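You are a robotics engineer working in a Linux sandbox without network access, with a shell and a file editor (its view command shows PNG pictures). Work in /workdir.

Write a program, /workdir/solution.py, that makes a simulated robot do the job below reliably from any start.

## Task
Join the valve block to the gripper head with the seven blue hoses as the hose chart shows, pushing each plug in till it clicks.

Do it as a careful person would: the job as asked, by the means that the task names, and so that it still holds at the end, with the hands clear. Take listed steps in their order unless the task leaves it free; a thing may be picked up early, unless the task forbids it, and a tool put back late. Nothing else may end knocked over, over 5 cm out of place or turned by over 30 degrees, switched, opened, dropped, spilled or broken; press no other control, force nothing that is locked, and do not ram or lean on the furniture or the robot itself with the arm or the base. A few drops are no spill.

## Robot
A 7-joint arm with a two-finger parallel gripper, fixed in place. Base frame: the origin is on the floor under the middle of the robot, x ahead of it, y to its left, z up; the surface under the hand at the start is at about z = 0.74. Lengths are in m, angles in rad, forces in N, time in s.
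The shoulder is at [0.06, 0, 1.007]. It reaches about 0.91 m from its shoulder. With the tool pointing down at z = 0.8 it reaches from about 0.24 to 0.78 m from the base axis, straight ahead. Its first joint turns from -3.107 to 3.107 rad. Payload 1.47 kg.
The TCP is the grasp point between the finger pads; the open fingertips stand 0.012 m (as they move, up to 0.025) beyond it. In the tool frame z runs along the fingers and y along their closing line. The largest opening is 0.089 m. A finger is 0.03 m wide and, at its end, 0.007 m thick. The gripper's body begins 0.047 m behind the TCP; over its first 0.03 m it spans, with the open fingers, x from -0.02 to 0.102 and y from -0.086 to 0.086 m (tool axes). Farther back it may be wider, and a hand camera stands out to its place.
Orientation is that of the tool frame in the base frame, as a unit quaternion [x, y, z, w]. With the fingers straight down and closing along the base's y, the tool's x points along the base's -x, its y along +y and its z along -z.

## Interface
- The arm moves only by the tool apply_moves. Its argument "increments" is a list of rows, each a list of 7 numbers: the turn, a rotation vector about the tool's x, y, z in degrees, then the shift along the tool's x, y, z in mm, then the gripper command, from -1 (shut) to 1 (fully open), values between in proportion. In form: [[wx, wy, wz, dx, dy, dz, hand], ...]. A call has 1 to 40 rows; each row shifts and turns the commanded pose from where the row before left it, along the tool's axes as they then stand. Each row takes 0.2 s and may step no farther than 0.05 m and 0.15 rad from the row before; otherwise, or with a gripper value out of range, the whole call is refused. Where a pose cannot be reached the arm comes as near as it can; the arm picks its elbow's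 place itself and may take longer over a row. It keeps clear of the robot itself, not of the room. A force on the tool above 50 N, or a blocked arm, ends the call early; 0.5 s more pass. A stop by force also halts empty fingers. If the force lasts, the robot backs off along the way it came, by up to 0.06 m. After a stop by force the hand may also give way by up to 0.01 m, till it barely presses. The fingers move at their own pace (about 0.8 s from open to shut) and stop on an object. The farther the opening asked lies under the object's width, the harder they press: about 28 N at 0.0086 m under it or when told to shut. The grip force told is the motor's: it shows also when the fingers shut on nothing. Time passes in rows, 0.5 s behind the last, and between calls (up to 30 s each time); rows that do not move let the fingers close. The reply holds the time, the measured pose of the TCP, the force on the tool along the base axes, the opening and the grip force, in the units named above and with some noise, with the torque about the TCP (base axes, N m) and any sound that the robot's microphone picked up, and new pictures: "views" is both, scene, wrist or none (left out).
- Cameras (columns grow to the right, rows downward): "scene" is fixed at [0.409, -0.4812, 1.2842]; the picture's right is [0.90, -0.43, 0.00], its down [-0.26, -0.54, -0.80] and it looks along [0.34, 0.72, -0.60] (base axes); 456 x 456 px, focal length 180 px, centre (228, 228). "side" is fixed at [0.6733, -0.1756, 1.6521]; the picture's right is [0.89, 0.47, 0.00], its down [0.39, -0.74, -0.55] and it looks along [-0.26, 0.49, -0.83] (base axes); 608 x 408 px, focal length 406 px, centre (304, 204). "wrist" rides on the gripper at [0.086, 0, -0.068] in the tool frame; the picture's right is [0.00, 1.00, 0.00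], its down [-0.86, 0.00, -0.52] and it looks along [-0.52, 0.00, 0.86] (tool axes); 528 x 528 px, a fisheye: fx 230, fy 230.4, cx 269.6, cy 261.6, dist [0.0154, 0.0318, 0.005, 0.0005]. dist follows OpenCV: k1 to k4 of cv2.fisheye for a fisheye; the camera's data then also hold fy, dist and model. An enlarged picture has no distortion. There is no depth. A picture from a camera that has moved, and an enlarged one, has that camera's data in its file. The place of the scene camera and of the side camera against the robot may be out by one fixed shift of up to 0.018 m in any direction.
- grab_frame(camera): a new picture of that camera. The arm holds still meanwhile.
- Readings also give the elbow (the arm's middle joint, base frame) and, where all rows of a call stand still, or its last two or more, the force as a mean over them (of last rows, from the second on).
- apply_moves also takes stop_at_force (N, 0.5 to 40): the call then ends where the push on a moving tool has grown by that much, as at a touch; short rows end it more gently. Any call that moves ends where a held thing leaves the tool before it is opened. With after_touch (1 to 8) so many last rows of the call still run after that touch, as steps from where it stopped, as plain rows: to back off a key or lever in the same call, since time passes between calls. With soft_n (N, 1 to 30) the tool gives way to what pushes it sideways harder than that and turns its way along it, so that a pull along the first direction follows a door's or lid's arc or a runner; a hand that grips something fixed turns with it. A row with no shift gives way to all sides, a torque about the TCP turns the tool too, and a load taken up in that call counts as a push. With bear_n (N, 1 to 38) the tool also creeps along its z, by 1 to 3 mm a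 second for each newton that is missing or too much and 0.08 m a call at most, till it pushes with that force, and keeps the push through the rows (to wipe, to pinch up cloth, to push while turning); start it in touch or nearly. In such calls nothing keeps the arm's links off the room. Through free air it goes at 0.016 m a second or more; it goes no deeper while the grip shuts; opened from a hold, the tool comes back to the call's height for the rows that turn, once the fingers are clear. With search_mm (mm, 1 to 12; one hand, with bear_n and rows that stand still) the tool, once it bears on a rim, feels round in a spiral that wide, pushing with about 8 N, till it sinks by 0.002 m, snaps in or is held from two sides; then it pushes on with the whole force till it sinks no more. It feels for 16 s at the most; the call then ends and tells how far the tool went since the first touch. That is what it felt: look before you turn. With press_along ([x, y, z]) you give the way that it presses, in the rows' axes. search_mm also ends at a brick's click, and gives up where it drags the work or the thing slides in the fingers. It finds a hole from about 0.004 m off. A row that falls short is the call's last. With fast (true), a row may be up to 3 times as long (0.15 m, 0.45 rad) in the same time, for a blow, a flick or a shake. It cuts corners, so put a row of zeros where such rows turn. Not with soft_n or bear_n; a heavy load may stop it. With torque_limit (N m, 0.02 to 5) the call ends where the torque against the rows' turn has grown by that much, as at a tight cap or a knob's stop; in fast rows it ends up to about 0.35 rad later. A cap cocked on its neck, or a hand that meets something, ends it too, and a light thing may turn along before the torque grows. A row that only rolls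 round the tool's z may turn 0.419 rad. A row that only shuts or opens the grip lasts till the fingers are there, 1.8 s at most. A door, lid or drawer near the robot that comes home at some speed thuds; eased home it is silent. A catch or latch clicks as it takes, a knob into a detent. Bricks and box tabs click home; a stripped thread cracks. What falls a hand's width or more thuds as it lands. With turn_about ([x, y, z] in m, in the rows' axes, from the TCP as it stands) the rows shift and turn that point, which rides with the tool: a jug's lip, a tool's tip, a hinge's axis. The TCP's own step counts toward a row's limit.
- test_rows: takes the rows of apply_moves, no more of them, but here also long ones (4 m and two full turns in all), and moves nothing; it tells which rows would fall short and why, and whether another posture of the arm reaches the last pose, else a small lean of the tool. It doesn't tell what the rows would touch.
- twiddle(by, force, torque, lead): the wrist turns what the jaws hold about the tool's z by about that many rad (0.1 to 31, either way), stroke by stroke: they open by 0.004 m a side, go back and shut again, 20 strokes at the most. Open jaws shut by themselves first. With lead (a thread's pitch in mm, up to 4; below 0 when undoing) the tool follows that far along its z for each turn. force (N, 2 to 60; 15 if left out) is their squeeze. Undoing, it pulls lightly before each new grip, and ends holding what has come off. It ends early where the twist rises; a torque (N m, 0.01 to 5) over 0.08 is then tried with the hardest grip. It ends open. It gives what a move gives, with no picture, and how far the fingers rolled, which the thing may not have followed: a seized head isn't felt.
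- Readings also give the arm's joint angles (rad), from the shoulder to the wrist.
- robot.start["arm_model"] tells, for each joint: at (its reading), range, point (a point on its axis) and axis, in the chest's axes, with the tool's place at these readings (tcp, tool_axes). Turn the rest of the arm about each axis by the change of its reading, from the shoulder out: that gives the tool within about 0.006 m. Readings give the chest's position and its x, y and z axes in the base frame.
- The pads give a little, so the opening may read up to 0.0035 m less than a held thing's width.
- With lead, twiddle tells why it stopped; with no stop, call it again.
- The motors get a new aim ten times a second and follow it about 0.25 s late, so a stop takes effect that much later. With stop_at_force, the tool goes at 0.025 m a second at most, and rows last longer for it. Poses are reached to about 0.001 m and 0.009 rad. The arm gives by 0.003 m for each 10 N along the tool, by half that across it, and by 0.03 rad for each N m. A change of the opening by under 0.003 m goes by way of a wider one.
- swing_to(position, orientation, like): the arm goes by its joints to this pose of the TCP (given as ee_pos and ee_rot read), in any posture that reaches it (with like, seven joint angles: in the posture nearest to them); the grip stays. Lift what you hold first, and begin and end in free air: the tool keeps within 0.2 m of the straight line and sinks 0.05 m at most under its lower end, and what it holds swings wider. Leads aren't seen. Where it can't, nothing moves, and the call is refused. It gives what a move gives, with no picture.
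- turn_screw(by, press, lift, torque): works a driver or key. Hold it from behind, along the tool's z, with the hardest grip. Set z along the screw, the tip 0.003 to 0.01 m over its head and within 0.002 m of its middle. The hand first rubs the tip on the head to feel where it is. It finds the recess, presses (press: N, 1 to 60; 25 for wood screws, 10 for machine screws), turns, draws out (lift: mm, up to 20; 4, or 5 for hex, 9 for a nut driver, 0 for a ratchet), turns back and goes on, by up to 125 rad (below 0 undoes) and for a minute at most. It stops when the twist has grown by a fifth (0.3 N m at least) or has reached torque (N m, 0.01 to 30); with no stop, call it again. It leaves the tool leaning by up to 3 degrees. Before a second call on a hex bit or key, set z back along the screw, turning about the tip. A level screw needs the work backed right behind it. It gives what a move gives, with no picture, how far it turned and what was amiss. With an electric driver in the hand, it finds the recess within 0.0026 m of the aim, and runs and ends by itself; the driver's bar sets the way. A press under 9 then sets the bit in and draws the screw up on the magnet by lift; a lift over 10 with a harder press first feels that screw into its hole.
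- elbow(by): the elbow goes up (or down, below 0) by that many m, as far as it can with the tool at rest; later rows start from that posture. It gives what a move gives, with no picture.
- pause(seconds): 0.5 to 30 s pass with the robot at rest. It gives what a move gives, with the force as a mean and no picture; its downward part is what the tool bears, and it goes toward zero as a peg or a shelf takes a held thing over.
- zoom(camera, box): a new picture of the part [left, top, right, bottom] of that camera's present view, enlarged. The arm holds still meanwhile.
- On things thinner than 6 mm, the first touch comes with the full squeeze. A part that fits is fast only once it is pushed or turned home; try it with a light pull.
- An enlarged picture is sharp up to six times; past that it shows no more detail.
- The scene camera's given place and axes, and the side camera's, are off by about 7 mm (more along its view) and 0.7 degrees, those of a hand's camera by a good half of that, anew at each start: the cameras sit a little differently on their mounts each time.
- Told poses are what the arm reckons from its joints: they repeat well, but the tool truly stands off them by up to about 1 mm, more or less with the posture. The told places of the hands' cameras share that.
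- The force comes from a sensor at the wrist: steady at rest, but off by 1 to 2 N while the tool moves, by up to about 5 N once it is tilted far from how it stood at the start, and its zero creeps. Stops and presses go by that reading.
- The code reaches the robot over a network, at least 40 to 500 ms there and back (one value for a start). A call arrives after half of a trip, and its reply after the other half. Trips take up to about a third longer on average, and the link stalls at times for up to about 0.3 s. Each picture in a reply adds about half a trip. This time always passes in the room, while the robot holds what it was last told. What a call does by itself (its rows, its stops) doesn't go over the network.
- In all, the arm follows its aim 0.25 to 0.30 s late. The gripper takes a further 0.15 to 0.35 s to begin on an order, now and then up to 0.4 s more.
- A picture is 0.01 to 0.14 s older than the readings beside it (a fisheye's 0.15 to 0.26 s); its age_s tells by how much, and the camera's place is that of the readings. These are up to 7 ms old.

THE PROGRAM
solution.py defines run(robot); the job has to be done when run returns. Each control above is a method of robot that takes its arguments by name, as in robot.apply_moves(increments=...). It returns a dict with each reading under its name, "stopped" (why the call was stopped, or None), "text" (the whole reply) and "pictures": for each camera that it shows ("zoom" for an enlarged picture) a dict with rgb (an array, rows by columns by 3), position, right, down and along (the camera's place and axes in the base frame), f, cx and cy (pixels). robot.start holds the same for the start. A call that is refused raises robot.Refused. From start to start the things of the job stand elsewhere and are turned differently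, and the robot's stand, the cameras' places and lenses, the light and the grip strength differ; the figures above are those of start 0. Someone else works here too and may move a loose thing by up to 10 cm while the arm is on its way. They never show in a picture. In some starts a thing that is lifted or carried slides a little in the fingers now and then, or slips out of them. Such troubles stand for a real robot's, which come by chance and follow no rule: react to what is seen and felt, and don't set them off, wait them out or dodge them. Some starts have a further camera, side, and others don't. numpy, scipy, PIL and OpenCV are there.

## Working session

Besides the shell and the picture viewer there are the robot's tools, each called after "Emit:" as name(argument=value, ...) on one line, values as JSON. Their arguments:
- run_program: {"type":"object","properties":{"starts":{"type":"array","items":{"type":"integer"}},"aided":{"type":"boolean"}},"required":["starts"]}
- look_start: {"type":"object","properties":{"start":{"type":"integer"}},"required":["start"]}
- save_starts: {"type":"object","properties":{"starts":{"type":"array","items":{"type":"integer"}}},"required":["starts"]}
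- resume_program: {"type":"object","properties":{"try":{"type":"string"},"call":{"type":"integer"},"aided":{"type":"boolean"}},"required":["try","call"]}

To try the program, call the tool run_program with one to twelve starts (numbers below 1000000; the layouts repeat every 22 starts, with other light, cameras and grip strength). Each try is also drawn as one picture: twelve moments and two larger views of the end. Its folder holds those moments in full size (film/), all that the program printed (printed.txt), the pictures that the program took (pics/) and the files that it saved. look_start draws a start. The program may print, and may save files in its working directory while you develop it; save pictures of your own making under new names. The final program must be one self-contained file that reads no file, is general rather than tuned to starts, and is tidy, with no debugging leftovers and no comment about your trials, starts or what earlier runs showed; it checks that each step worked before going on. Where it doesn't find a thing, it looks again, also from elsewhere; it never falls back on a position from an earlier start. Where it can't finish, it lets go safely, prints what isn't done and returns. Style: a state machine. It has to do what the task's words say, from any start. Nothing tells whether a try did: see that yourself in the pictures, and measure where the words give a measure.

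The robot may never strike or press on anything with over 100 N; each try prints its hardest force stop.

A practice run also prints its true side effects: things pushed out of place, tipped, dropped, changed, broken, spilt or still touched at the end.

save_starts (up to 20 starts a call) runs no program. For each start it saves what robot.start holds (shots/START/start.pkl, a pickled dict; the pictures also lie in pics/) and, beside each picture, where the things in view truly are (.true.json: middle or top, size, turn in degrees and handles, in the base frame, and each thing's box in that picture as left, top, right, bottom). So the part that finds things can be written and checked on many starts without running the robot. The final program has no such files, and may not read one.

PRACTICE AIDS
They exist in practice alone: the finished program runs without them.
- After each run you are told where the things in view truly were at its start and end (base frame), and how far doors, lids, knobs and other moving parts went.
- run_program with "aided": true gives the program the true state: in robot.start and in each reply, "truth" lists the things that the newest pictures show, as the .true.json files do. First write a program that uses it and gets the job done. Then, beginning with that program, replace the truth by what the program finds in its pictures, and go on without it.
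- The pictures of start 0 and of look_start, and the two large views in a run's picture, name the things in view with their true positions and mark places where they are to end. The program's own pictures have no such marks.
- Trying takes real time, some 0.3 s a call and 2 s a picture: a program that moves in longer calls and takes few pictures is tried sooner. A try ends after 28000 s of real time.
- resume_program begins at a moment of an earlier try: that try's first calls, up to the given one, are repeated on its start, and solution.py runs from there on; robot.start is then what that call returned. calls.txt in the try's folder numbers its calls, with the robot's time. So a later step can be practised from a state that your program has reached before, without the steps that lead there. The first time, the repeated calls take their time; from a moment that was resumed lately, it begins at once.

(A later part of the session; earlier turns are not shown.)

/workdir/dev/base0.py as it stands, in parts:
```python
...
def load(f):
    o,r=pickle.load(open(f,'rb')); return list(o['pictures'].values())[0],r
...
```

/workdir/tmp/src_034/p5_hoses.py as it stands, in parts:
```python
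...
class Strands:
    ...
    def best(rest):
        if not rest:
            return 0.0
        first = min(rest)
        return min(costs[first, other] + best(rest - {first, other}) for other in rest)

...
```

Emit:
run_program(starts=[4015,4016,4017,4018,4019,4020,4021,4022,4023,4024,4025])

```text
start 4015: the program ran to its end; ended at 982 s after 651 calls; force stops 0; side effects: none; picture: runs/037_start4015/film.png
truly, at the start (base frame, m): blue air hose middle [0.399, -0.064, 0.743]; hose plug middle [0.394, 0.209, 0.747], turned 1.0 degrees; hose plug middle [0.403, -0.338, 0.747], turned -179.0 degrees; blue air hose middle [0.455, 0.019, 0.743]; hose plug middle [0.458, 0.292, 0.747], turned -1.0 degrees; hose plug middle [0.45, -0.255, 0.747], turned 179.0 degrees; blue air hose middle [0.592, -0.193, 0.744]; hose plug middle [0.633, 0.077, 0.747], turned -6.0 degrees; hose plug middle [0.544, -0.461, 0.747], turned 171.0 degrees; blue air hose middle [0.508, 0.015, 0.743]; hose plug middle [0.505, 0.289, 0.747], turned 0.0 degrees; hose plug middle [0.512, -0.258, 0.747], turned -177.0 degrees; blue air hose middle [0.499, -0.081, 0.743]; hose plug middle [0.493, 0.192, 0.747], turned 1.0 degrees; hose plug middle [0.504, -0.354, 0.747], turned -178.0 degrees; blue air hose middle [0.65, -0.014, 0.743]
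truly, at the end (base frame, m): blue air hose middle [0.54, -0.155, 0.761]; hose plug middle [0.668, -0.025, 0.788], turned -90.0 degrees; hose plug middle [0.668, -0.285, 0.788], turned -90.0 degrees; blue air hose middle [0.546, -0.09, 0.761]; hose plug middle [0.668, 0.055, 0.788], turned -90.0 degrees; hose plug middle [0.668, -0.245, 0.788], turned -90.0 degrees; blue air hose middle [0.567, -0.175, 0.76]; hose plug middle [0.668, 0.015, 0.788], turned -90.0 degrees; hose plug middle [0.668, -0.365, 0.788], turned -91.0 degrees; blue air hose middle [0.547, 0.026, 0.76]; hose plug middle [0.668, 0.175, 0.788], turned -90.0 degrees; hose plug middle [0.668, -0.125, 0.788], turned -91.0 degrees; blue air hose middle [0.546, -0.014, 0.761]; hose plug middle [0.668, 0.135, 0.788], turned -90.0 degrees; hose plug middle [0.668, -0.165, 0.788], turned -90.0 degrees; blue air hose middle [0.586, 0.005, 0.758]
Chart: 1-C, 2-A, 3-B, 4-F, 5-D, 6-G, 7-E
All seven hoses are joined as the chart shows; every plug held a light pull.

start 4016: the program ran to its end; ended at 1155 s after 828 calls; force stops 0; side effects: none; picture: runs/037_start4016/film.png
truly, at the start (base frame, m): blue air hose middle [0.281, 0.244, 0.743]; hose plug middle [0.094, 0.444, 0.747], turned 43.0 degrees; hose plug middle [0.466, 0.042, 0.747], turned -137.0 degrees; blue air hose middle [0.228, 0.356, 0.743]; hose plug middle [0.037, 0.552, 0.747], turned 44.0 degrees; hose plug middle [0.418, 0.159, 0.747], turned -136.0 degrees; blue air hose middle [0.363, 0.267, 0.743]; hose plug middle [0.158, 0.448, 0.747], turned 48.0 degrees; hose plug middle [0.566, 0.084, 0.747], turned -132.0 degrees; blue air hose middle [0.272, 0.411, 0.743]; hose plug middle [0.09, 0.615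, 0.747], turned 42.0 degrees; hose plug middle [0.453, 0.205, 0.747], turned -138.0 degrees; blue air hose middle [0.467, 0.368, 0.743]; hose plug middle [0.293, 0.578, 0.747], turned 46.0 degrees; hose plug middle [0.648, 0.164, 0.747], turned -140.0 degrees; blue air hose middle [0.371, 0.465, 0.744]
truly, at the end (base frame, m): blue air hose middle [0.408, 0.3, 0.762]; hose plug middle [0.384, 0.49, 0.788], turned -45.0 degrees; hose plug middle [0.568, 0.306, 0.788], turned -45.0 degrees; blue air hose middle [0.371, 0.348, 0.764]; hose plug middle [0.328, 0.547, 0.788], turned -45.0 degrees; hose plug middle [0.54, 0.335, 0.788], turned -45.0 degrees; blue air hose middle [0.412, 0.317, 0.768]; hose plug middle [0.356, 0.519, 0.788], turned -45.0 degrees; hose plug middle [0.625, 0.25, 0.788], turned -46.0 degrees; blue air hose middle [0.321, 0.405, 0.763]; hose plug middle [0.271, 0.603, 0.788], turned -45.0 degrees; hose plug middle [0.483, 0.391, 0.788], turned -45.0 degrees; blue air hose middle [0.383, 0.364, 0.769]; hose plug middle [0.3, 0.575, 0.788], turned 135.0 degrees; hose plug middle [0.596, 0.278, 0.788], turned 134.0 degrees; blue air hose middle [0.265, 0.441, 0.759]
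Chart: 1-C, 2-A, 3-B, 4-F, 5-D, 6-G, 7-E
Trying anew: the plug is not between the fingers
All seven hoses are joined as the chart shows; every plug held a light pull.

start 4017: the program ran to its end; ended at 917 s after 611 calls; force stops 0; side effects: none; picture: runs/037_start4017/film.png
truly, at the start (base frame, m): blue air hose middle [0.328, 0.175, 0.743]; hose plug middle [0.129, 0.363, 0.747], turned 46.0 degrees; hose plug middle [0.525, -0.014, 0.747], turned -134.0 degrees; blue air hose middle [0.295, 0.35, 0.743]; hose plug middle [0.141, 0.576, 0.747], turned 34.0 degrees; hose plug middle [0.445, 0.121, 0.747], turned -148.0 degrees; blue air hose middle [0.31, 0.257, 0.743]; hose plug middle [0.097, 0.43, 0.747], turned 51.0 degrees; hose plug middle [0.521, 0.083, 0.747], turned -129.0 degrees; blue air hose middle [0.332, 0.388, 0.743]; hose plug middle [0.169, 0.606, 0.747], turned 40.0 degrees; hose plug middle [0.496, 0.169, 0.747], turned -143.0 degrees; blue air hose middle [0.442, 0.389, 0.744]; hose plug middle [0.254, 0.587, 0.747], turned 44.0 degrees; hose plug middle [0.619, 0.181, 0.747], turned -138.0 degrees; blue air hose middle [0.428, 0.309, 0.744]
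truly, at the end (base frame, m): blue air hose middle [0.459, 0.234, 0.761]; hose plug middle [0.455, 0.419, 0.788], turned -45.0 degrees; hose plug middle [0.639, 0.236, 0.788], turned -45.0 degrees; blue air hose middle [0.359, 0.342, 0.762]; hose plug middle [0.342, 0.533, 0.788], turned -45.0 degrees; hose plug middle [0.554, 0.32, 0.788], turned -45.0 degrees; blue air hose middle [0.487, 0.24, 0.769]; hose plug middle [0.427, 0.448, 0.788], turned -45.0 degrees; hose plug middle [0.695, 0.179, 0.788], turned -45.0 degrees; blue air hose middle [0.337, 0.366, 0.761]; hose plug middle [0.314, 0.561, 0.788], turned -45.0 degrees; hose plug middle [0.526, 0.349, 0.788], turned -45.0 degrees; blue air hose middle [0.377, 0.384, 0.76]; hose plug middle [0.285, 0.589, 0.788], turned 135.0 degrees; hose plug middle [0.582, 0.292, 0.788], turned 135.0 degrees; blue air hose middle [0.419, 0.287, 0.759]
Chart: 1-C, 2-A, 3-B, 4-F, 5-D, 6-G, 7-E
Trying anew: there is no room for the fingers
All seven hoses are joined as the chart shows; every plug held a light pull.

start 4018: the program ran to its end; ended at 975 s after 585 calls; force stops 0; side effects: none; picture: runs/037_start4018/film.png
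truly, at the start (base frame, m): blue air hose middle [0.419, -0.081, 0.743]; hose plug middle [0.42, 0.192, 0.747], turned 0.0 degrees; hose plug middle [0.417, -0.355, 0.747], turned 180.0 degrees; blue air hose middle [0.45, 0.059, 0.743]; hose plug middle [0.457, 0.332, 0.747], turned -2.0 degrees; hose plug middle [0.441, -0.214, 0.747], turned 178.0 degrees; blue air hose middle [0.48, -0.112, 0.743]; hose plug middle [0.475, 0.161, 0.747], turned 1.0 degrees; hose plug middle [0.484, -0.386, 0.747], turned -179.0 degrees; blue air hose middle [0.512, 0.039, 0.743]; hose plug middle [0.508, 0.313, 0.747], turned 1.0 degrees; hose plug middle [0.515, -0.234, 0.747], turned -179.0 degrees; blue air hose middle [0.539, -0.057, 0.743]; hose plug middle [0.539, 0.216, 0.747], turned 0.0 degrees; hose plug middle [0.538, -0.331, 0.747], turned -179.0 degrees; blue air hose middle [0.607, 0.006, 0.743]
truly, at the end (base frame, m): blue air hose middle [0.543, -0.12, 0.76]; hose plug middle [0.668, 0.025, 0.788], turned -90.0 degrees; hose plug middle [0.668, -0.235, 0.788], turned -90.0 degrees; blue air hose middle [0.58, -0.065, 0.773]; hose plug middle [0.668, 0.145, 0.788], turned -90.0 degrees; hose plug middle [0.668, -0.275, 0.788], turned -90.0 degrees; blue air hose middle [0.565, -0.12, 0.767]; hose plug middle [0.668, 0.065, 0.788], turned -90.0 degrees; hose plug middle [0.668, -0.315, 0.788], turned -91.0 degrees; blue air hose middle [0.58, 0.056, 0.77]; hose plug middle [0.668, 0.265, 0.788], turned -90.0 degrees; hose plug middle [0.668, -0.155, 0.788], turned -90.0 degrees; blue air hose middle [0.549, -0.058, 0.759]; hose plug middle [0.668, 0.105, 0.788], turned -90.0 degrees; hose plug middle [0.668, -0.195, 0.788], turned -90.0 degrees; blue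 air hose middle [0.547, 0.079, 0.758]
Chart: 1-C, 2-A, 3-B, 4-F, 5-D, 6-G, 7-E
All seven hoses are joined as the chart shows; every plug held a light pull.

start 4019: the program ran to its end; ended at 876 s after 560 calls; force stops 0; side effects: none; picture: runs/037_start4019/film.png
truly, at the start (base frame, m): blue air hose middle [0.396, 0.219, 0.743]; hose plug middle [0.187, 0.395, 0.747], turned 51.0 degrees; hose plug middle [0.604, 0.041, 0.747], turned -130.0 degrees; blue air hose middle [0.311, 0.275, 0.743]; hose plug middle [0.128, 0.478, 0.747], turned 42.0 degrees; hose plug middle [0.492, 0.07, 0.747], turned -138.0 degrees; blue air hose middle [0.416, 0.288, 0.743]; hose plug middle [0.208, 0.467, 0.747], turned 49.0 degrees; hose plug middle [0.622, 0.109, 0.747], turned -131.0 degrees; blue air hose middle [0.274, 0.449, 0.744]; hose plug middle [0.079, 0.638, 0.747], turned 50.0 degrees; hose plug middle [0.471, 0.262, 0.747], turned -129.0 degrees; blue air hose middle [0.345, 0.394, 0.743]; hose plug middle [0.131, 0.564, 0.747], turned 49.0 degrees; hose plug middle [0.546, 0.211, 0.747], turned -130.0 degrees; blue air hose middle [0.354, 0.494, 0.743]
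truly, at the end (base frame, m): blue air hose middle [0.487, 0.311, 0.769]; hose plug middle [0.427, 0.518, 0.788], turned -45.0 degrees; hose plug middle [0.695, 0.25, 0.788], turned -45.0 degrees; blue air hose middle [0.48, 0.311, 0.766]; hose plug middle [0.455, 0.49, 0.788], turned -45.0 degrees; hose plug middle [0.639, 0.306, 0.788], turned -45.0 degrees; blue air hose middle [0.427, 0.348, 0.759]; hose plug middle [0.398, 0.547, 0.788], turned -45.0 degrees; hose plug middle [0.61, 0.334, 0.788], turned -45.0 degrees; blue air hose middle [0.359, 0.416, 0.759]; hose plug middle [0.342, 0.603, 0.788], turned -45.0 degrees; hose plug middle [0.554, 0.391, 0.788], turned -45.0 degrees; blue air hose middle [0.454, 0.361, 0.773]; hose plug middle [0.37, 0.575, 0.788], turned -45.0 degrees; hose plug middle [0.667, 0.278, 0.788], turned -45.0 degrees; blue air hose middle [0.374, 0.455, 0.761]
Chart: 1-C, 2-A, 3-B, 4-F, 5-D, 6-G, 7-E
All seven hoses are joined as the chart shows; every plug held a light pull.

start 4020: the program ran to its end; ended at 1133 s after 627 calls; force stops 0; side effects: none; picture: runs/037_start4020/film.png
truly, at the start (base frame, m): blue air hose middle [0.349, 0.166, 0.743]; hose plug middle [0.161, 0.364, 0.747], turned 43.0 degrees; hose plug middle [0.536, -0.034, 0.747], turned -137.0 degrees; blue air hose middle [0.312, 0.238, 0.743]; hose plug middle [0.119, 0.432, 0.747], turned 45.0 degrees; hose plug middle [0.504, 0.043, 0.747], turned -135.0 degrees; blue air hose middle [0.472, 0.156, 0.743]; hose plug middle [0.264, 0.334, 0.747], turned 49.0 degrees; hose plug middle [0.678, -0.024, 0.747], turned -131.0 degrees; blue air hose middle [0.427, 0.321, 0.743]; hose plug middle [0.279, 0.549, 0.747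], turned 43.0 degrees; hose plug middle [0.57, 0.088, 0.747], turned -147.0 degrees; blue air hose middle [0.541, 0.266, 0.744]; hose plug middle [0.374, 0.479, 0.747], turned 47.0 degrees; hose plug middle [0.694, 0.039, 0.747], turned -143.0 degrees; blue air hose middle [0.452, 0.389, 0.745]
truly, at the end (base frame, m): blue air hose middle [0.472, 0.241, 0.765]; hose plug middle [0.434, 0.441, 0.788], turned -45.0 degrees; hose plug middle [0.646, 0.229, 0.788], turned -45.0 degrees; blue air hose middle [0.518, 0.209, 0.769]; hose plug middle [0.462, 0.412, 0.788], turned -45.0 degrees; hose plug middle [0.731, 0.144, 0.788], turned -45.0 degrees; blue air hose middle [0.5, 0.195, 0.76]; hose plug middle [0.49, 0.384, 0.788], turned -45.0 degrees; hose plug middle [0.674, 0.2, 0.788], turned -46.0 degrees; blue air hose middle [0.404, 0.343, 0.769]; hose plug middle [0.321, 0.554, 0.788], turned -44.0 degrees; hose plug middle [0.618, 0.257, 0.788], turned -45.0 degrees; blue air hose middle [0.494, 0.259, 0.764]; hose plug middle [0.406, 0.469, 0.788], turned -45.0 degrees; hose plug middle [0.703, 0.172, 0.788], turned -45.0 degrees; blue air hose middle [0.397, 0.35, 0.766]
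Chart: 1-C, 2-A, 3-B, 4-F, 5-D, 6-G, 7-E
All seven hoses are joined as the chart shows; every plug held a light pull.

start 4021: the program ran to its end; ended at 902 s after 600 calls; force stops 0; side effects: none; picture: runs/037_start4021/film.png
truly, at the start (base frame, m): blue air hose middle [0.367, 0.206, 0.743]; hose plug middle [0.17, 0.396, 0.747], turned 46.0 degrees; hose plug middle [0.562, 0.014, 0.747], turned -134.0 degrees; blue air hose middle [0.331, 0.297, 0.743]; hose plug middle [0.135, 0.488, 0.747], turned 45.0 degrees; hose plug middle [0.525, 0.105, 0.747], turned -134.0 degrees; blue air hose middle [0.431, 0.246, 0.744]; hose plug middle [0.234, 0.436, 0.747], turned 46.0 degrees; hose plug middle [0.629, 0.059, 0.747], turned -140.0 degrees; blue air hose middle [0.407, 0.388, 0.744]; hose plug middle [0.244, 0.608, 0.747], turned 36.0 degrees; hose plug middle [0.567, 0.167, 0.747], turned -141.0 degrees; blue air hose middle [0.581, 0.29, 0.743]; hose plug middle [0.413, 0.506, 0.747], turned 38.0 degrees; hose plug middle [0.749, 0.074, 0.747], turned -142.0 degrees; blue air hose middle [0.404, 0.332, 0.744]
truly, at the end (base frame, m): blue air hose middle [0.553, 0.226, 0.763]; hose plug middle [0.526, 0.419, 0.788], turned -45.0 degrees; hose plug middle [0.709, 0.235, 0.788], turned -45.0 degrees; blue air hose middle [0.507, 0.278, 0.763]; hose plug middle [0.469, 0.476, 0.788], turned -45.0 degrees; hose plug middle [0.681, 0.264, 0.788], turned -45.0 degrees; blue air hose middle [0.411, 0.363, 0.76]; hose plug middle [0.384, 0.561, 0.788], turned -45.0 degrees; hose plug middle [0.596, 0.349, 0.788], turned -45.0 degrees; blue air hose middle [0.446, 0.382, 0.762]; hose plug middle [0.356, 0.589, 0.788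], turned -45.0 degrees; hose plug middle [0.653, 0.292, 0.788], turned -46.0 degrees; blue air hose middle [0.532, 0.299, 0.76]; hose plug middle [0.441, 0.504, 0.788], turned 135.0 degrees; hose plug middle [0.738, 0.207, 0.788], turned 134.0 degrees; blue air hose middle [0.437, 0.339, 0.759]
Chart: 1-C, 2-A, 3-B, 4-F, 5-D, 6-G, 7-E
All seven hoses are joined as the chart shows; every plug held a light pull.

start 4022: the program ran to its end; ended at 868 s after 506 calls; force stops 0; side effects: none; picture: runs/037_start4022/film.png
truly, at the start (base frame, m): blue air hose middle [0.32, -0.108, 0.743]; hose plug middle [0.314, 0.164, 0.747], turned 6.0 degrees; hose plug middle [0.31, -0.381, 0.747], turned 177.0 degrees; blue air hose middle [0.418, 0.129, 0.743]; hose plug middle [0.435, 0.402, 0.747], turned -3.0 degrees; hose plug middle [0.401, -0.144, 0.747], turned 177.0 degrees; blue air hose middle [0.382, -0.06, 0.744]; hose plug middle [0.383, 0.212, 0.747], turned 0.0 degrees; hose plug middle [0.37, -0.332, 0.747], turned 179.0 degrees; blue air hose middle [0.35, 0.025, 0.743]; hose plug middle [0.311, 0.293, 0.747], turned 16.0 degrees; hose plug middle [0.407, -0.239, 0.747], turned -168.0 degrees; blue air hose middle [0.452, -0.077, 0.743]; hose plug middle [0.46, 0.196, 0.747], turned -2.0 degrees; hose plug middle [0.445, -0.351, 0.747], turned 178.0 degrees; blue air hose middle [0.555, 0.088, 0.743]
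truly, at the end (base frame, m): blue air hose middle [0.441, -0.111, 0.76]; hose plug middle [0.568, 0.025, 0.788], turned -90.0 degrees; hose plug middle [0.568, -0.235, 0.788], turned -90.0 degrees; blue air hose middle [0.447, 0.082, 0.76]; hose plug middle [0.568, 0.225, 0.788], turned -90.0 degrees; hose plug middle [0.568, -0.075, 0.788], turned -91.0 degrees; blue air hose middle [0.464, -0.124, 0.769]; hose plug middle [0.568, 0.065, 0.788], turned -90.0 degrees; hose plug middle [0.568, -0.315, 0.788], turned -91.0 degrees; blue air hose middle [0.446, 0.035, 0.762]; hose plug middle [0.568, 0.185, 0.788], turned -90.0 degrees; hose plug middle [0.568, -0.115, 0.788], turned -90.0 degrees; blue air hose middle [0.451, -0.053, 0.759]; hose plug middle [0.568, 0.105, 0.788], turned -90.0 degrees; hose plug middle [0.568, -0.195, 0.788], turned -90.0 degrees; blue air hose middle [0.486, 0.056, 0.758]
Chart: 1-C, 2-A, 3-B, 4-F, 5-D, 6-G, 7-E
All seven hoses are joined as the chart shows; every plug held a light pull.

start 4023: the program ran to its end; ended at 945 s after 649 calls; force stops 0; side effects: none; picture: runs/037_start4023/film.png
truly, at the start (base frame, m): blue air hose middle [0.31, 0.223, 0.743]; hose plug middle [0.114, 0.414, 0.747], turned 45.0 degrees; hose plug middle [0.504, 0.03, 0.747], turned -135.0 degrees; blue air hose middle [0.204, 0.302, 0.743]; hose plug middle [0.015, 0.5, 0.747], turned 44.0 degrees; hose plug middle [0.392, 0.104, 0.747], turned -136.0 degrees; blue air hose middle [0.425, 0.219, 0.744]; hose plug middle [0.22, 0.39, 0.747], turned 35.0 degrees; hose plug middle [0.663, 0.088, 0.747], turned -123.0 degrees; blue air hose middle [0.31, 0.441, 0.746]; hose plug middle [0.156, 0.639, 0.747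], turned 47.0 degrees; hose plug middle [0.272, 0.226, 0.75], turned 123.0 degrees; blue air hose middle [0.348, 0.202, 0.734]; hose plug middle [0.184, 0.219, 0.619], turned -156.0 degrees; hose plug middle [0.535, 0.051, 0.747], turned -146.0 degrees; blue air hose middle [0.31, 0.408, 0.743]
truly, at the end (base frame, m): blue air hose middle [0.421, 0.328, 0.775]; hose plug middle [0.335, 0.54, 0.788], turned -45.0 degrees; hose plug middle [0.632, 0.243, 0.788], turned -45.0 degrees; blue air hose middle [0.385, 0.317, 0.761]; hose plug middle [0.363, 0.511, 0.788], turned -45.0 degrees; hose plug middle [0.575, 0.299, 0.788], turned -45.0 degrees; blue air hose middle [0.449, 0.28, 0.765]; hose plug middle [0.391, 0.483, 0.788], turned -45.0 degrees; hose plug middle [0.66, 0.214, 0.788], turned -46.0 degrees; blue air hose middle [0.337, 0.415, 0.77]; hose plug middle [0.25, 0.625, 0.788], turned -45.0 degrees; hose plug middle [0.547, 0.328, 0.788], turned -45.0 degrees; blue air hose middle [0.415, 0.283, 0.76]; hose plug middle [0.42, 0.455, 0.788], turned 135.0 degrees; hose plug middle [0.603, 0.271, 0.788], turned 135.0 degrees; blue air hose middle [0.296, 0.406, 0.76]
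Chart: 1-C, 2-A, 3-B, 4-F, 5-D, 6-G, 7-E
Trying anew: there is no room for the fingers
All seven hoses are joined as the chart shows; every plug held a light pull.

start 4024: the program ran to its end; ended at 1096 s after 608 calls; force stops 0; side effects: none; picture: runs/037_start4024/film.png
truly, at the start (base frame, m): blue air hose middle [0.289, -0.299, 0.743]; hose plug middle [0.451, -0.085, 0.747], turned -54.0 degrees; hose plug middle [0.122, -0.515, 0.747], turned 141.0 degrees; blue air hose middle [0.395, -0.167, 0.745]; hose plug middle [0.59, 0.017, 0.747], turned -34.0 degrees; hose plug middle [0.2, -0.35, 0.747], turned 155.0 degrees; blue air hose middle [0.334, -0.361, 0.745]; hose plug middle [0.276, -0.168, 0.746], turned 70.0 degrees; hose plug middle [0.214, -0.588, 0.747], turned 149.0 degrees; blue air hose middle [0.481, -0.124, 0.744]; hose plug middle [0.63, 0.103, 0.747], turned -44.0 degrees; hose plug middle [0.328, -0.347, 0.747], turned 134.0 degrees; blue air hose middle [0.4, -0.245, 0.743]; hose plug middle [0.574, -0.033, 0.747], turned -37.0 degrees; hose plug middle [0.222, -0.452, 0.747], turned 140.0 degrees; blue air hose middle [0.533, -0.283, 0.743]
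truly, at the end (base frame, m): blue air hose middle [0.378, -0.314, 0.76]; hose plug middle [0.561, -0.313, 0.788], turned -135.0 degrees; hose plug middle [0.377, -0.497, 0.788], turned -135.0 degrees; blue air hose middle [0.428, -0.274, 0.76]; hose plug middle [0.618, -0.257, 0.788], turned -135.0 degrees; hose plug middle [0.406, -0.469, 0.788], turned -135.0 degrees; blue air hose middle [0.385, -0.355, 0.759]; hose plug middle [0.589, -0.285, 0.788], turned -135.0 degrees; hose plug middle [0.321, -0.554, 0.788], turned -136.0 degrees; blue air hose middle [0.52, -0.23, 0.762]; hose plug middle [0.731, -0.144, 0.788], turned -135.0 degrees; hose plug middle [0.434, -0.441, 0.788], turned -136.0 degrees; blue air hose middle [0.437, -0.316, 0.762]; hose plug middle [0.646, -0.228, 0.788], turned -135.0 degrees; hose plug middle [0.349, -0.525, 0.788], turned -135.0 degrees; blue air hose middle [0.526, -0.196, 0.76]
Chart: 1-C, 2-A, 3-B, 4-F, 5-D, 6-G, 7-E
All seven hoses are joined as the chart shows; every plug held a light pull.

start 4025: the program ran to its end; ended at 1135 s after 716 calls; force stops 0; side effects: none; picture: runs/037_start4025/film.png
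truly, at the start (base frame, m): blue air hose middle [0.465, 0.097, 0.743]; hose plug middle [0.663, 0.287, 0.747], turned -46.0 degrees; hose plug middle [0.266, -0.09, 0.747], turned 134.0 degrees; blue air hose middle [0.466, 0.04, 0.743]; hose plug middle [0.667, 0.225, 0.747], turned -48.0 degrees; hose plug middle [0.263, -0.144, 0.747], turned 132.0 degrees; blue air hose middle [0.438, -0.036, 0.743]; hose plug middle [0.633, 0.157, 0.747], turned -45.0 degrees; hose plug middle [0.243, -0.227, 0.747], turned 135.0 degrees; blue air hose middle [0.629, 0.026, 0.744]; hose plug middle [0.853, 0.181, 0.747], turned -54.0 degrees; hose plug middle [0.398, -0.119, 0.747], turned 123.0 degrees; blue air hose middle [0.6, -0.018, 0.743]; hose plug middle [0.755, 0.208, 0.747], turned -36.0 degrees; hose plug middle [0.448, -0.245, 0.747], turned 147.0 degrees; blue air hose middle [0.556, -0.165, 0.743]
truly, at the end (base frame, m): blue air hose middle [0.487, -0.083, 0.765]; hose plug middle [0.688, -0.045, 0.788], turned -135.0 degrees; hose plug middle [0.476, -0.257, 0.788], turned -135.0 degrees; blue air hose middle [0.458, -0.128, 0.77]; hose plug middle [0.66, -0.073, 0.788], turned -135.0 degrees; hose plug middle [0.391, -0.342, 0.788], turned -135.0 degrees; blue air hose middle [0.442, -0.111, 0.76]; hose plug middle [0.632, -0.101, 0.788], turned -135.0 degrees; hose plug middle [0.448, -0.285, 0.788], turned -135.0 degrees; blue air hose middle [0.594, -0.018, 0.769]; hose plug middle [0.801, 0.068, 0.788], turned 45.0 degrees; hose plug middle [0.505, -0.229, 0.788], turned 45.0 degrees; blue air hose middle [0.579, 0.018, 0.761]; hose plug middle [0.773, 0.04, 0.788], turned -135.0 degrees; hose plug middle [0.561, -0.172, 0.788], turned -135.0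 degrees; blue air hose middle [0.51, -0.107, 0.761]
Chart: 1-C, 2-A, 3-B, 4-F, 5-D, 6-G, 7-E
All seven hoses are joined as the chart shows; every plug held a light pull.
```

```bash
cd /workdir && cat dev/chk.py; ls runs/037_start4016 runs/037_start4016/film; ls runs/037_start4016/pics | tail -8; for d in runs/036_* runs/037_*; do echo "$d: $(grep -c . $d/printed.txt) $(grep -h 'anew' $d/printed.txt | tr '\n' ';')"; done
```

```text
import sys,re,numpy as np
# stdin: lines "start x1 y1 x2 y2 ..." (mm)
for l in sys.stdin:
    w=l.split()
    if not w: continue
    p=np.array(w[1:],float).reshape(-1,2,2); q=p.reshape(-1,2)
    c=q.mean(0); u,s,v=np.linalg.svd(q-c); a=(q-c)@v[0]; off=(q-c)@v[1]
    if v[0][1]>0: a=-a
    # port coordinates: valves 0..240, head 340..580
    best=None
    for o in np.arange(0,241,40):
        r=a-a.min()+o
        if all(min(abs(x-y) for y in list(range(0,241,40))+list(range(340,581,40)))<3 for x in r):
            n=[str(int(round(x/40))+1) if x<290 else 'ABCDEFG'[int(round((x-340)/40))] for x in r]
            best=(best or [])+[sorted(''.join(sorted(n[i:i+2])) for i in range(0,len(n),2))]
    ok=[set(b)<=set('1C 2A 3B 4F 5D 6G 7E'.split()) for b in best or []]
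    print(w[0],best,ok,'off line %.1f mm'%abs(off).max())
runs/037_start4016:
calls.txt
film
film.png
pics
printed.txt
solution.py

runs/037_start4016/film:
00_0s.png
01_41s.png
02_75s.png
03_126s.png
04_193s.png
05_284s.png
06_354s.png
07_491s.png
08_680s.png
09_898s.png
10_998s.png
11_1155s.png
878_zoom.json
878_zoom.png
879_zoom.json
879_zoom.png
880_zoom.json
880_zoom.png
881_zoom.json
881_zoom.png
runs/036_start4004: 3 Trying anew: the fingers met something;
runs/036_start4005: 2 
runs/036_start4006: 2 
runs/036_start4007: 2 
runs/036_start4008: 2 
runs/036_start4009: 2 
runs/036_start4010: 3 Trying anew: the plug is not between the fingers;
runs/036_start4011: 2 
runs/036_start4012: 2 
runs/036_start4013: 2 
runs/036_start4014: 2 
runs/037_start4015: 2 
runs/037_start4016: 3 Trying anew: the plug is not between the fingers;
runs/037_start4017: 3 Trying anew: there is no room for the fingers;
runs/037_start4018: 2 
runs/037_start4019: 2 
runs/037_start4020: 2 
runs/037_start4021: 2 
runs/037_start4022: 2 
runs/037_start4023: 3 Trying anew: there is no room for the fingers;
runs/037_start4024: 2 
runs/037_start4025: 2 
```

View /workdir/runs/037_start4023/film.png

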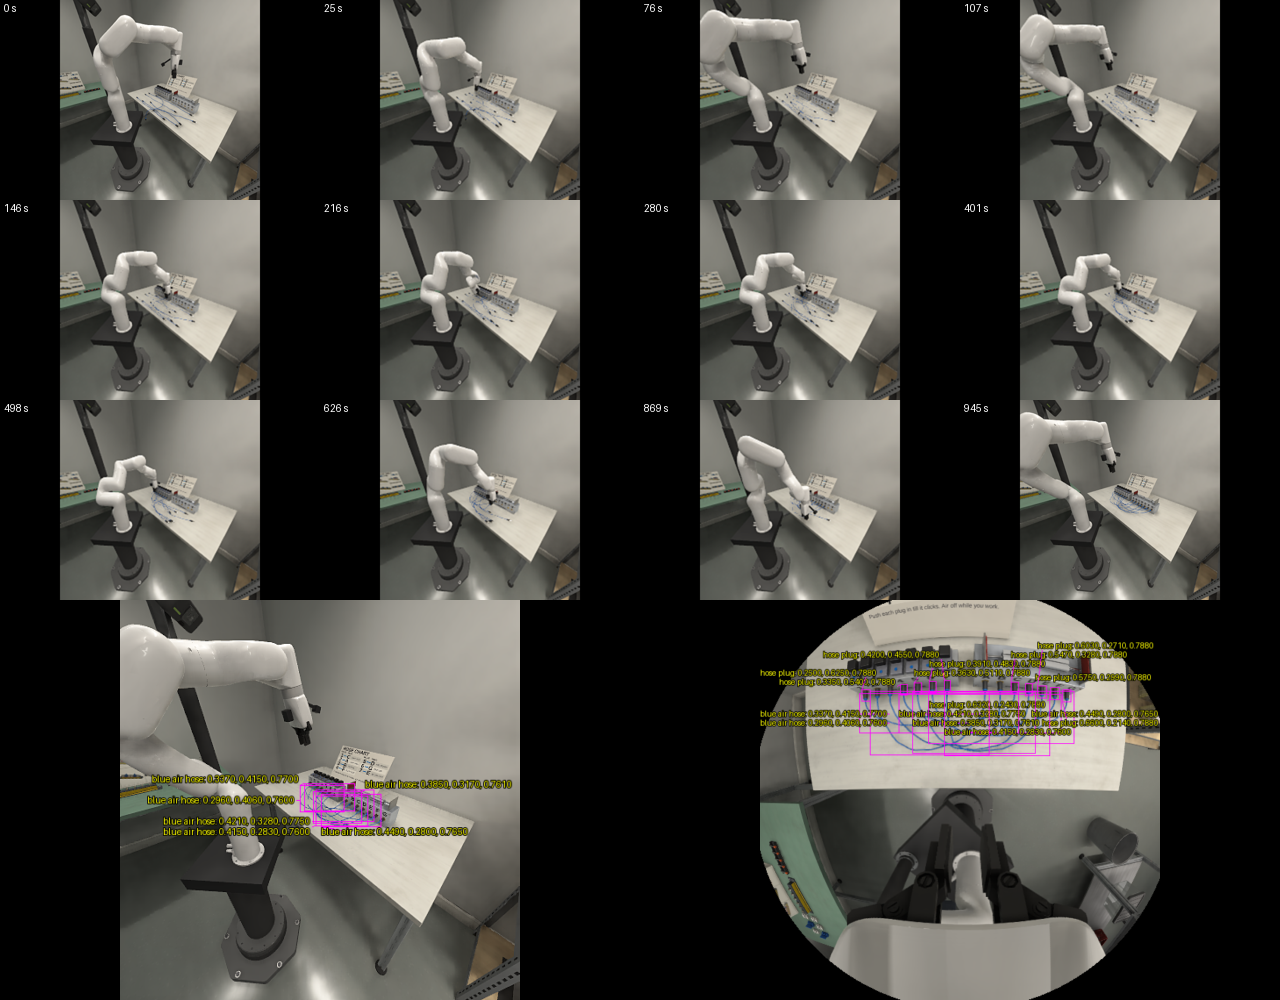

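```bash
cd /workdir && python3 dev/chk.py <<'E'
4015 668 -25 668 -285 668 55 668 -245 668 15 668 -365 668 175 668 -125 668 135 668 -165
4016 384 490 568 306 328 547 540 335 356 519 625 250 271 603 483 391 300 575 596 278
4017 455 419 639 236 342 533 554 320 427 448 695 179 314 561 526 349 285 589 582 292
4018 668 25 668 -235 668 145 668 -275 668 65 668 -315 668 265 668 -155 668 105 668 -195
4019 427 518 695 250 455 490 639 306 398 547 610 334 342 603 554 391 370 575 667 278
4020 434 441 646 229 462 412 731 144 490 384 674 200 321 554 618 257 406 469 703 172
4021 526 419 709 235 469 476 681 264 384 561 596 349 356 589 653 292 441 504 738 207
4022 568 25 568 -235 568 225 568 -75 568 65 568 -315 568 185 568 -115 568 105 568 -195
4023 335 540 632 243 363 511 575 299 391 483 660 214 250 625 547 328 420 455 603 271
4024 561 -313 377 -497 618 -257 406 -469 589 -285 321 -554 731 -144 434 -441 646 -228 349 -525
4025 688 -45 476 -257 660 -73 391 -342 632 -101 448 -285 801 68 505 -229 773 40 561 -172
E
tail -22 runs/037_start4016/calls.txt | cut -c1-150; ls runs/037_start4016/pics | grep png | tail -22; python3 - <<'E'
from PIL import Image
import glob
for f in sorted(glob.glob('/workdir/runs/037_start4016/pics/*.png'))[-12:]:
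    print(f, Image.open(f).size)
E
grep -n "def audit\|def verify\|def inspect\|def finish\|def check" solution.py
```

```text
4015 [['2A', '3B', '5D', '6G', '7E']] [True] off line 0.0 mm
4016 [['2A', '3E', '4C', '5F', '6D'], ['3B', '4F', '5D', '6G', '7E']] [False, True] off line 0.4 mm
4017 [['1C', '2A', '3B', '6G', '7E']] [True] off line 0.5 mm
4018 [['1C', '4F', '5D', '6G', '7E']] [True] off line 0.0 mm
4019 [['2A', '3E', '4C', '5F', '6D'], ['3B', '4F', '5D', '6G', '7E']] [False, True] off line 0.6 mm
4020 [['1C', '4F', '5D', '6G', '7E']] [True] off line 0.5 mm
4021 [['1C', '2A', '4F', '5D', '7E']] [True] off line 0.5 mm
4022 [['2A', '3B', '5D', '6G', '7E']] [True] off line 0.0 mm
4023 [['1C', '4F', '5D', '6G', '7E']] [True] off line 0.5 mm
4024 [['1C', '4F', '5D', '6G', '7E']] [True] off line 0.4 mm
4025 [['1C', '2A', '5D', '6G', '7E']] [True] off line 0.6 mm
807 1131.5 s zoom
808 1132.8 s apply_moves
809 1133.5 s apply_moves
810 1137.9 s apply_moves
811 1139.6 s apply_moves
812 1141.6 s apply_moves
813 1142.8 s apply_moves
814 1144.0 s apply_moves
815 1146.2 s apply_moves
816 1147.1 s apply_moves
817 1147.9 s apply_moves
818 1151.5 s apply_moves
819 1153.6 s swing_to
820 1154.3 s apply_moves
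821 1154.4 s zoom
822 1154.6 s zoom
823 1154.7 s zoom
824 1154.8 s zoom
825 1154.8 s zoom
826 1155.0 s zoom
827 1155.0 s zoom
828 1155.1 s zoom
817_zoom.png
818_zoom.png
821_zoom.png
828_zoom.png
843_zoom.png
844_zoom.png
845_zoom.png
846_zoom.png
847_zoom.png
848_zoom.png
849_zoom.png
850_zoom.png
853_zoom.png
860_zoom.png
874_zoom.png
875_zoom.png
876_zoom.png
877_zoom.png
878_zoom.png
879_zoom.png
880_zoom.png
881_zoom.png
/workdir/runs/037_start4016/pics/849_zoom.png (528, 528)
/workdir/runs/037_start4016/pics/850_zoom.png (528, 528)
/workdir/runs/037_start4016/pics/853_zoom.png (528, 528)
/workdir/runs/037_start4016/pics/860_zoom.png (528, 528)
/workdir/runs/037_start4016/pics/874_zoom.png (528, 528)
/workdir/runs/037_start4016/pics/875_zoom.png (528, 528)
/workdir/runs/037_start4016/pics/876_zoom.png (528, 528)
/workdir/runs/037_start4016/pics/877_zoom.png (528, 528)
/workdir/runs/037_start4016/pics/878_zoom.png (528, 528)
/workdir/runs/037_start4016/pics/879_zoom.png (528, 528)
/workdir/runs/037_start4016/pics/880_zoom.png (528, 528)
/workdir/runs/037_start4016/pics/881_zoom.png (528, 528)
1781:    def check_width(self):
1785:    def check_hand(self):
2002:    def finish(self):
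```

```bash
cd /workdir && sed -n '1,60p' solution.py; echo ...; tail -150 solution.py
```

```text
"""Joins the valve block to the gripper head with seven hoses, as the hose chart shows.

Everything is found with the wrist camera.  One end of every hose goes into the valve
block, from the inner port outward; then the other ends go into the head, again from the
inner port outward, so that no plug has to be led round a hose that is already fast.
"""
import copy
import heapq
import itertools
import math
from dataclasses import dataclass, field, replace
from functools import cached_property, lru_cache

import cv2
import numpy as np
from scipy import ndimage
from scipy.optimize import least_squares, linear_sum_assignment
from scipy.spatial import ConvexHull, QhullError, cKDTree
from scipy.spatial.transform import Rotation

# The robot (m, rad).
UP = np.array([0.0, 0.0, 1.0])
SHOULDER = np.array([0.06, 0.0, 1.007])
WRIST_REACH = 0.636               # shoulder to wrist axis, nearly stretched
WRIST_BACK, WRIST_ASIDE = 0.247, 0.076
CAMERA_AT = np.array([0.086, 0.0, -0.068])
FULL_OPENING = 0.089
FINGERTIP = 0.025                 # beyond the TCP, fingers nearly shut
FINGER_HALF = 0.015
FINGER_THICK = 0.007
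RELEASE_OPENING = 0.021
MOST_TWIST = 2.7

# The parts (m).
TABLE_Z = 0.74
PORTS = 7
PORT_PITCH = 0.04
PORT_HEIGHT = 0.048
NUT_FLATS, NUT_BORE, NUT_MIDDLE = 0.0091, 0.0066, 0.0008
VALVES, HEAD = 0, 1
# Boxes (low, high) to the right of a block's middle port, out from its face and over the table.
BLOCK_BOXES = [((-0.15, -0.08, 0), (0.15, 0, 0.098)), ((-0.14, -0.08, 0), (0.14, -0.004, 0.11)),
               ((-0.14, -0.08, 0), (0.14, -0.025, 0.127)), ((-0.25, -0.4, 0), (0.25, -0.11, 0.35))]
HEAD_BOXES = [((-0.135, -0.08, 0), (-0.117, -0.002, 0.152)), ((0.117, -0.08, 0), (0.135, -0.002, 0.152))]
HOSE_RADIUS = 0.002
HOSE_LENGTH = 0.508
PLUG_RADIUS = 0.007
PLUG_TAIL, BODY_REAR, BODY_FRONT, PLUG_TIP = -0.0215, -0.0178, 0.0065, 0.0216
SEATED = 0.0075                   # from the port's mouth to the middle of a plug that is home

UNLIKELY = 12.0                   # costs are minus the logarithm of the odds


class Trouble(Exception):
    """A step did not work; the job goes on from a fresh look."""


class GiveUp(Exception):
    """The job cannot be finished."""

...
                break
        arm.press(2 * inward, arm.still_rows(3))
        if not arm.clicked:
            return False
        home = self.depth()
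        arm.press(-3 * inward, arm.still_rows(3))
        return self.depth() < home + 0.002

    def rock(self, push, angle):
        """Bears on the plug while the hand tilts about its nipple and back."""
        arm = self.arm
        nipple = self.held.to_room([BODY_FRONT + 0.007, 0, 0])
        rocked = Pose.placing(nipple, arm.pose.to_room(nipple),
                              turned(angle * np.cross(unit(push), UP)) @ arm.pose.axes)
        if angle >= 0 or self.bench.clearance(rocked, 2 * PLUG_RADIUS) > 0:
            arm.press(push, arm.rows([rocked, arm.pose], 0.01, 0.02) + arm.still_rows(4))

    def draw_out(self):
        arm = self.arm
        arm.move(arm.pose.moved((self.depth() - 0.025) * self.bench.inward), step=0.005)
        self.check_width()
        arm.move(self.before_port(0.075), step=0.02, settle=1)

    def take_in_port(self):
        """Takes hold of a plug that was left in its port untried, and pushes it home."""
        arm, bench = self.arm, self.bench
        bench.filled.remove(self.port)
        held = usual_hold(min(seating_tilts(bench, self.port)))
        pose = bench.seating(self.port, held)
        pose = pose.moved(min(0.0, (self.plug.centre - pose.to_room(held.p)) @ bench.inward) * bench.inward)
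        arm.set_opening(RELEASE_OPENING)
        self.hover(pose.moved(-0.03 * pose.axes[:, 2] - 0.006 * bench.inward))
        self.close_on(Grip(pose, RELEASE_OPENING, 0.0, replace(self.plug, centre=pose.to_room(held.p)),
                           2 * PLUG_RADIUS))
        if self.push_home(18):
            return self.release
        self.draw_out()
        self.plug.port = None
        return self.insert

    def release(self):
        arm, bench = self.arm, self.bench
        self.fast.add(self.port)
        seated = bench.plug_before(self.port)
        self.plug.centre, self.plug.yaw = seated.centre, seated.yaw
        self.held, self.tried, self.looks = None, [], 0
        arm.grip(RELEASE_OPENING)
        arm.move(arm.pose.moved(-0.03 * arm.pose.axes[:, 2] - 0.006 * bench.inward), step=0.02)
        return self.look

    # ----- trouble and the end

    def recover(self):
        """Empties the hand and starts from a fresh look."""
        arm = self.arm
        if self.chart is None:
            return self.find_blocks
        if self.held is not None and arm.hand == -1 and arm.width > 0.0115 and self.height() > 0.01:
            return self.lay_down
        self.let_go()
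        return self.look

    def height(self):
        return over_table(self.arm.pose, 2 * PLUG_RADIUS)

    def let_go(self):
        """Lowers whatever is held till it rests, and opens the fingers."""
        arm = self.arm
        self.held = None
        if arm.hand == -1 and arm.width > 0.0015:
            if self.height() > 0.01:
                arm.move(arm.pose.moved((0.005 - self.height()) * UP), stop_at_force=3)
            arm.grip(arm.width + 0.008)
        if arm.pose.p[2] < SAFE_Z and self.bench.local(arm.pose.p)[1] < 0.1:
            arm.move(arm.pose.moved(0.02 * UP - 0.005 * self.bench.inward))

    def finish(self):
        """Checks every hose against the chart."""
        joined = {plug.port: plug.mate and plug.mate.port for plug in self.plugs}
        wrong = [valve for valve, head in enumerate(self.chart) if joined[VALVES, valve] != (HEAD, head)]
        if not wrong:
            print("All seven hoses are joined as the chart shows; every plug held a light pull.")
            return None
        if self.looks < len(VIEWPOINTS):
            return self.look
        raise GiveUp("these valves' hoses could not be traced to the ports that the chart shows: "
                     + ", ".join(port_name((VALVES, valve)) for valve in wrong))

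    def give_up(self, why):
        print("Not done:", why)
        print("Ports without a fast plug:",
              ", ".join(port_name(port) for port in ORDER if port not in self.fast) or "none")
        self.let_go()
        self.rise()


def hose_offset(arm, table, pose):
    """Looks down between the fingers: how far the hose lies to the side of where it should."""
    middle = at_height(pose.p, TABLE_Z + 0.004)
    grid = Grid.around(middle, pose.axes[:, 1], pose.axes[:, 0], 0.02, 0.024, 0.0002)
    image, _ = arm.zoom(patch(middle, grid.right, grid.down, 0.025, 0.025)).warp(grid)
    asides, alongs = grid.offsets()[0][0], grid.offsets()[1][:, 0]
    blue = (blueness(image) * ~table.beyond_edge(middle + np.outer(alongs, grid.down))[:, None]).mean(axis=0)
    score = ndimage.gaussian_filter1d(blue - blue.min(), 6) * np.exp(-0.5 * (asides / 0.006) ** 2)
    if score.max() < 0.08:
        raise Trouble("the hose is not where it was")
    return asides[np.argmax(score)] * grid.right


def plug_in_port(table, bench, port):
    """The plug that shows in this port, as far out as it stands."""
    guesses = [bench.plug_before(port, SEATED + proud) for proud in (0.0, 0.005, 0.01)]
    return locate_plug([table.best_view(guesses[0].centre)], guesses, (0.004, 0.001, 0.0001, 0.02, 0.001))[0]


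def read_table(table, bench, chart, fast, earlier):
    """All plugs, seated and loose, with their hoses."""
    bench.edge = bench.local(table.edge)[1]
    seated = [bench.plug_before(port) if port in fast else plug_in_port(table, bench, port) for port in ORDER
              if max(table.shows(bench.plug_before(port, SEATED + proud)) for proud in (0.0, 0.008))
              > (0.55 if port in fast else 0.78)]
    bench.filled = {plug.port for plug in seated}
    collars = [table.cells(plug.at(PLUG_TAIL)) for plug in seated]
    loose = [plug for plug in table.plugs()
             if all(math.dist(table.cells(plug.at(PLUG_TAIL)), collar) * table.grid.step > 0.008
                    for collar in collars)
             and bench.local(plug.at(PLUG_TAIL))[1] < bench.edge
             and (bench.local(plug.at(PLUG_TAIL))[1] > 0 or abs(bench.local(plug.centre)[0]) > 0.38)]
    plugs = (seated + loose)[:2 * PORTS]
    if len(plugs) < PORTS:
        raise Trouble("the hoses do not show")
    # Finished hoses were traced before they were plugged in; only the last check leaves that aside.
    joins = [{(VALVES, valve), (HEAD, head)} for valve, head in enumerate(chart)] if loose else []
    finished = np.array([[{a.port, b.port} in joins for a in plugs] for b in plugs])
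    trace_hoses(table, plugs, remembered_costs(plugs, earlier) - 0.5 * UNLIKELY * finished)
    return plugs + hanging_ends(table, plugs)


def run(robot):
    job = Job(robot)
    state, setbacks = job.find_blocks, 0
    while state:
        try:
            state = state()
        except (Trouble, robot.Refused, *BAD_PICTURE) as trouble:
            print("Trying anew:", trouble)
            setbacks += 1
            state = job.recover if setbacks < MOST_SETBACKS else job.give_up("too many steps went wrong")
        except GiveUp as why:
            state = job.give_up(why)
```

```bash
cd /workdir && cat runs/037_start4016/pics/881_zoom.json; cat > tmp/endview.py <<'E'
import sys,glob,json,numpy as np,cv2
from PIL import Image
ends={4015:(668,-25,668,-285),4016:(384,490,568,306),4017:(455,419,639,236),4018:(668,25,668,-235),4019:(455,490,639,306),4020:(490,384,674,200),
4021:(526,419,709,235),4022:(568,25,568,-235),4023:(420,455,603,271),4024:(561,-313,377,-497),4025:(632,-101,448,-285)}
out=[]
for s in map(int,sys.argv[1:]):
    a=np.array(ends[s][:2])/1e3;b=np.array(ends[s][2:])/1e3   # ports 7 and E
    r=(b-a)/np.linalg.norm(b-a); d=np.array([r[1],-r[0]]); c=a+0.05*r
    u,v=np.meshgrid(np.arange(-.34,.34,.00085),np.arange(-.05,.25,.00085))
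    z=np.interp(v,[0.03,0.14],[0.788,0.748])
    P=np.dstack([c[0]+u*r[0]+v*d[0],c[1]+u*r[1]+v*d[1],z])
    img=np.zeros(u.shape+(3,),np.uint8); best=np.full(u.shape,1e9)
    fs=sorted(glob.glob(f'/workdir/runs/037_start{s}/pics/*_zoom.png'),key=lambda f:int(f.split('/')[-1].split('_')[0]))
    last=json.load(open(fs[-1][:-3]+'json'))
    for f in fs[-14:]:
        j=json.load(open(f[:-3]+'json'))
        if np.linalg.norm(np.array(j['position'])-last['position'])>0.003: continue
        I=np.array(Image.open(f).convert('RGB'));Q=P-j['position'];w=Q@np.array(j['along'])
        x=j['cx']+j['f']*(Q@np.array(j['right']))/w;y=j['cy']+j['f']*(Q@np.array(j['down']))/w
        m=np.maximum(abs(x/I.shape[1]-.5),abs(y/I.shape[0]-.5)); ok=(m<.495)&(m<best)&(w>0)
        img[ok]=cv2.remap(I,x.astype('f'),y.astype('f'),cv2.INTER_LINEAR)[ok];best[ok]=m[ok]
    cv2.putText(img,str(s),(5,340),0,.8,(255,0,0),2);out.append(img)
if len(out)%2: out.append(0*out[0])
Image.fromarray(np.vstack([np.hstack(out[i:i+2]) for i in range(0,len(out),2)])).save(f'/workdir/tmp/end_{sys.argv[1]}.png')
E
python3 tmp/endview.py 4015 4016 4017 4018 4019 4020 && python3 tmp/endview.py 4021 4022 4023 4024 4025; ls tmp/end_*
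```

```text
{"position": [0.2835, 0.3201, 1.2496], "right": [0.7042, -0.71, 0.0018], "down": [-0.6827, -0.6765, 0.2761], "along": [-0.1949, -0.1956, -0.9611], "f": 769.9, "cx": -341.8, "cy": 401.6, "age_s": 0.218}tmp/end_4015.png
tmp/end_4021.png
```

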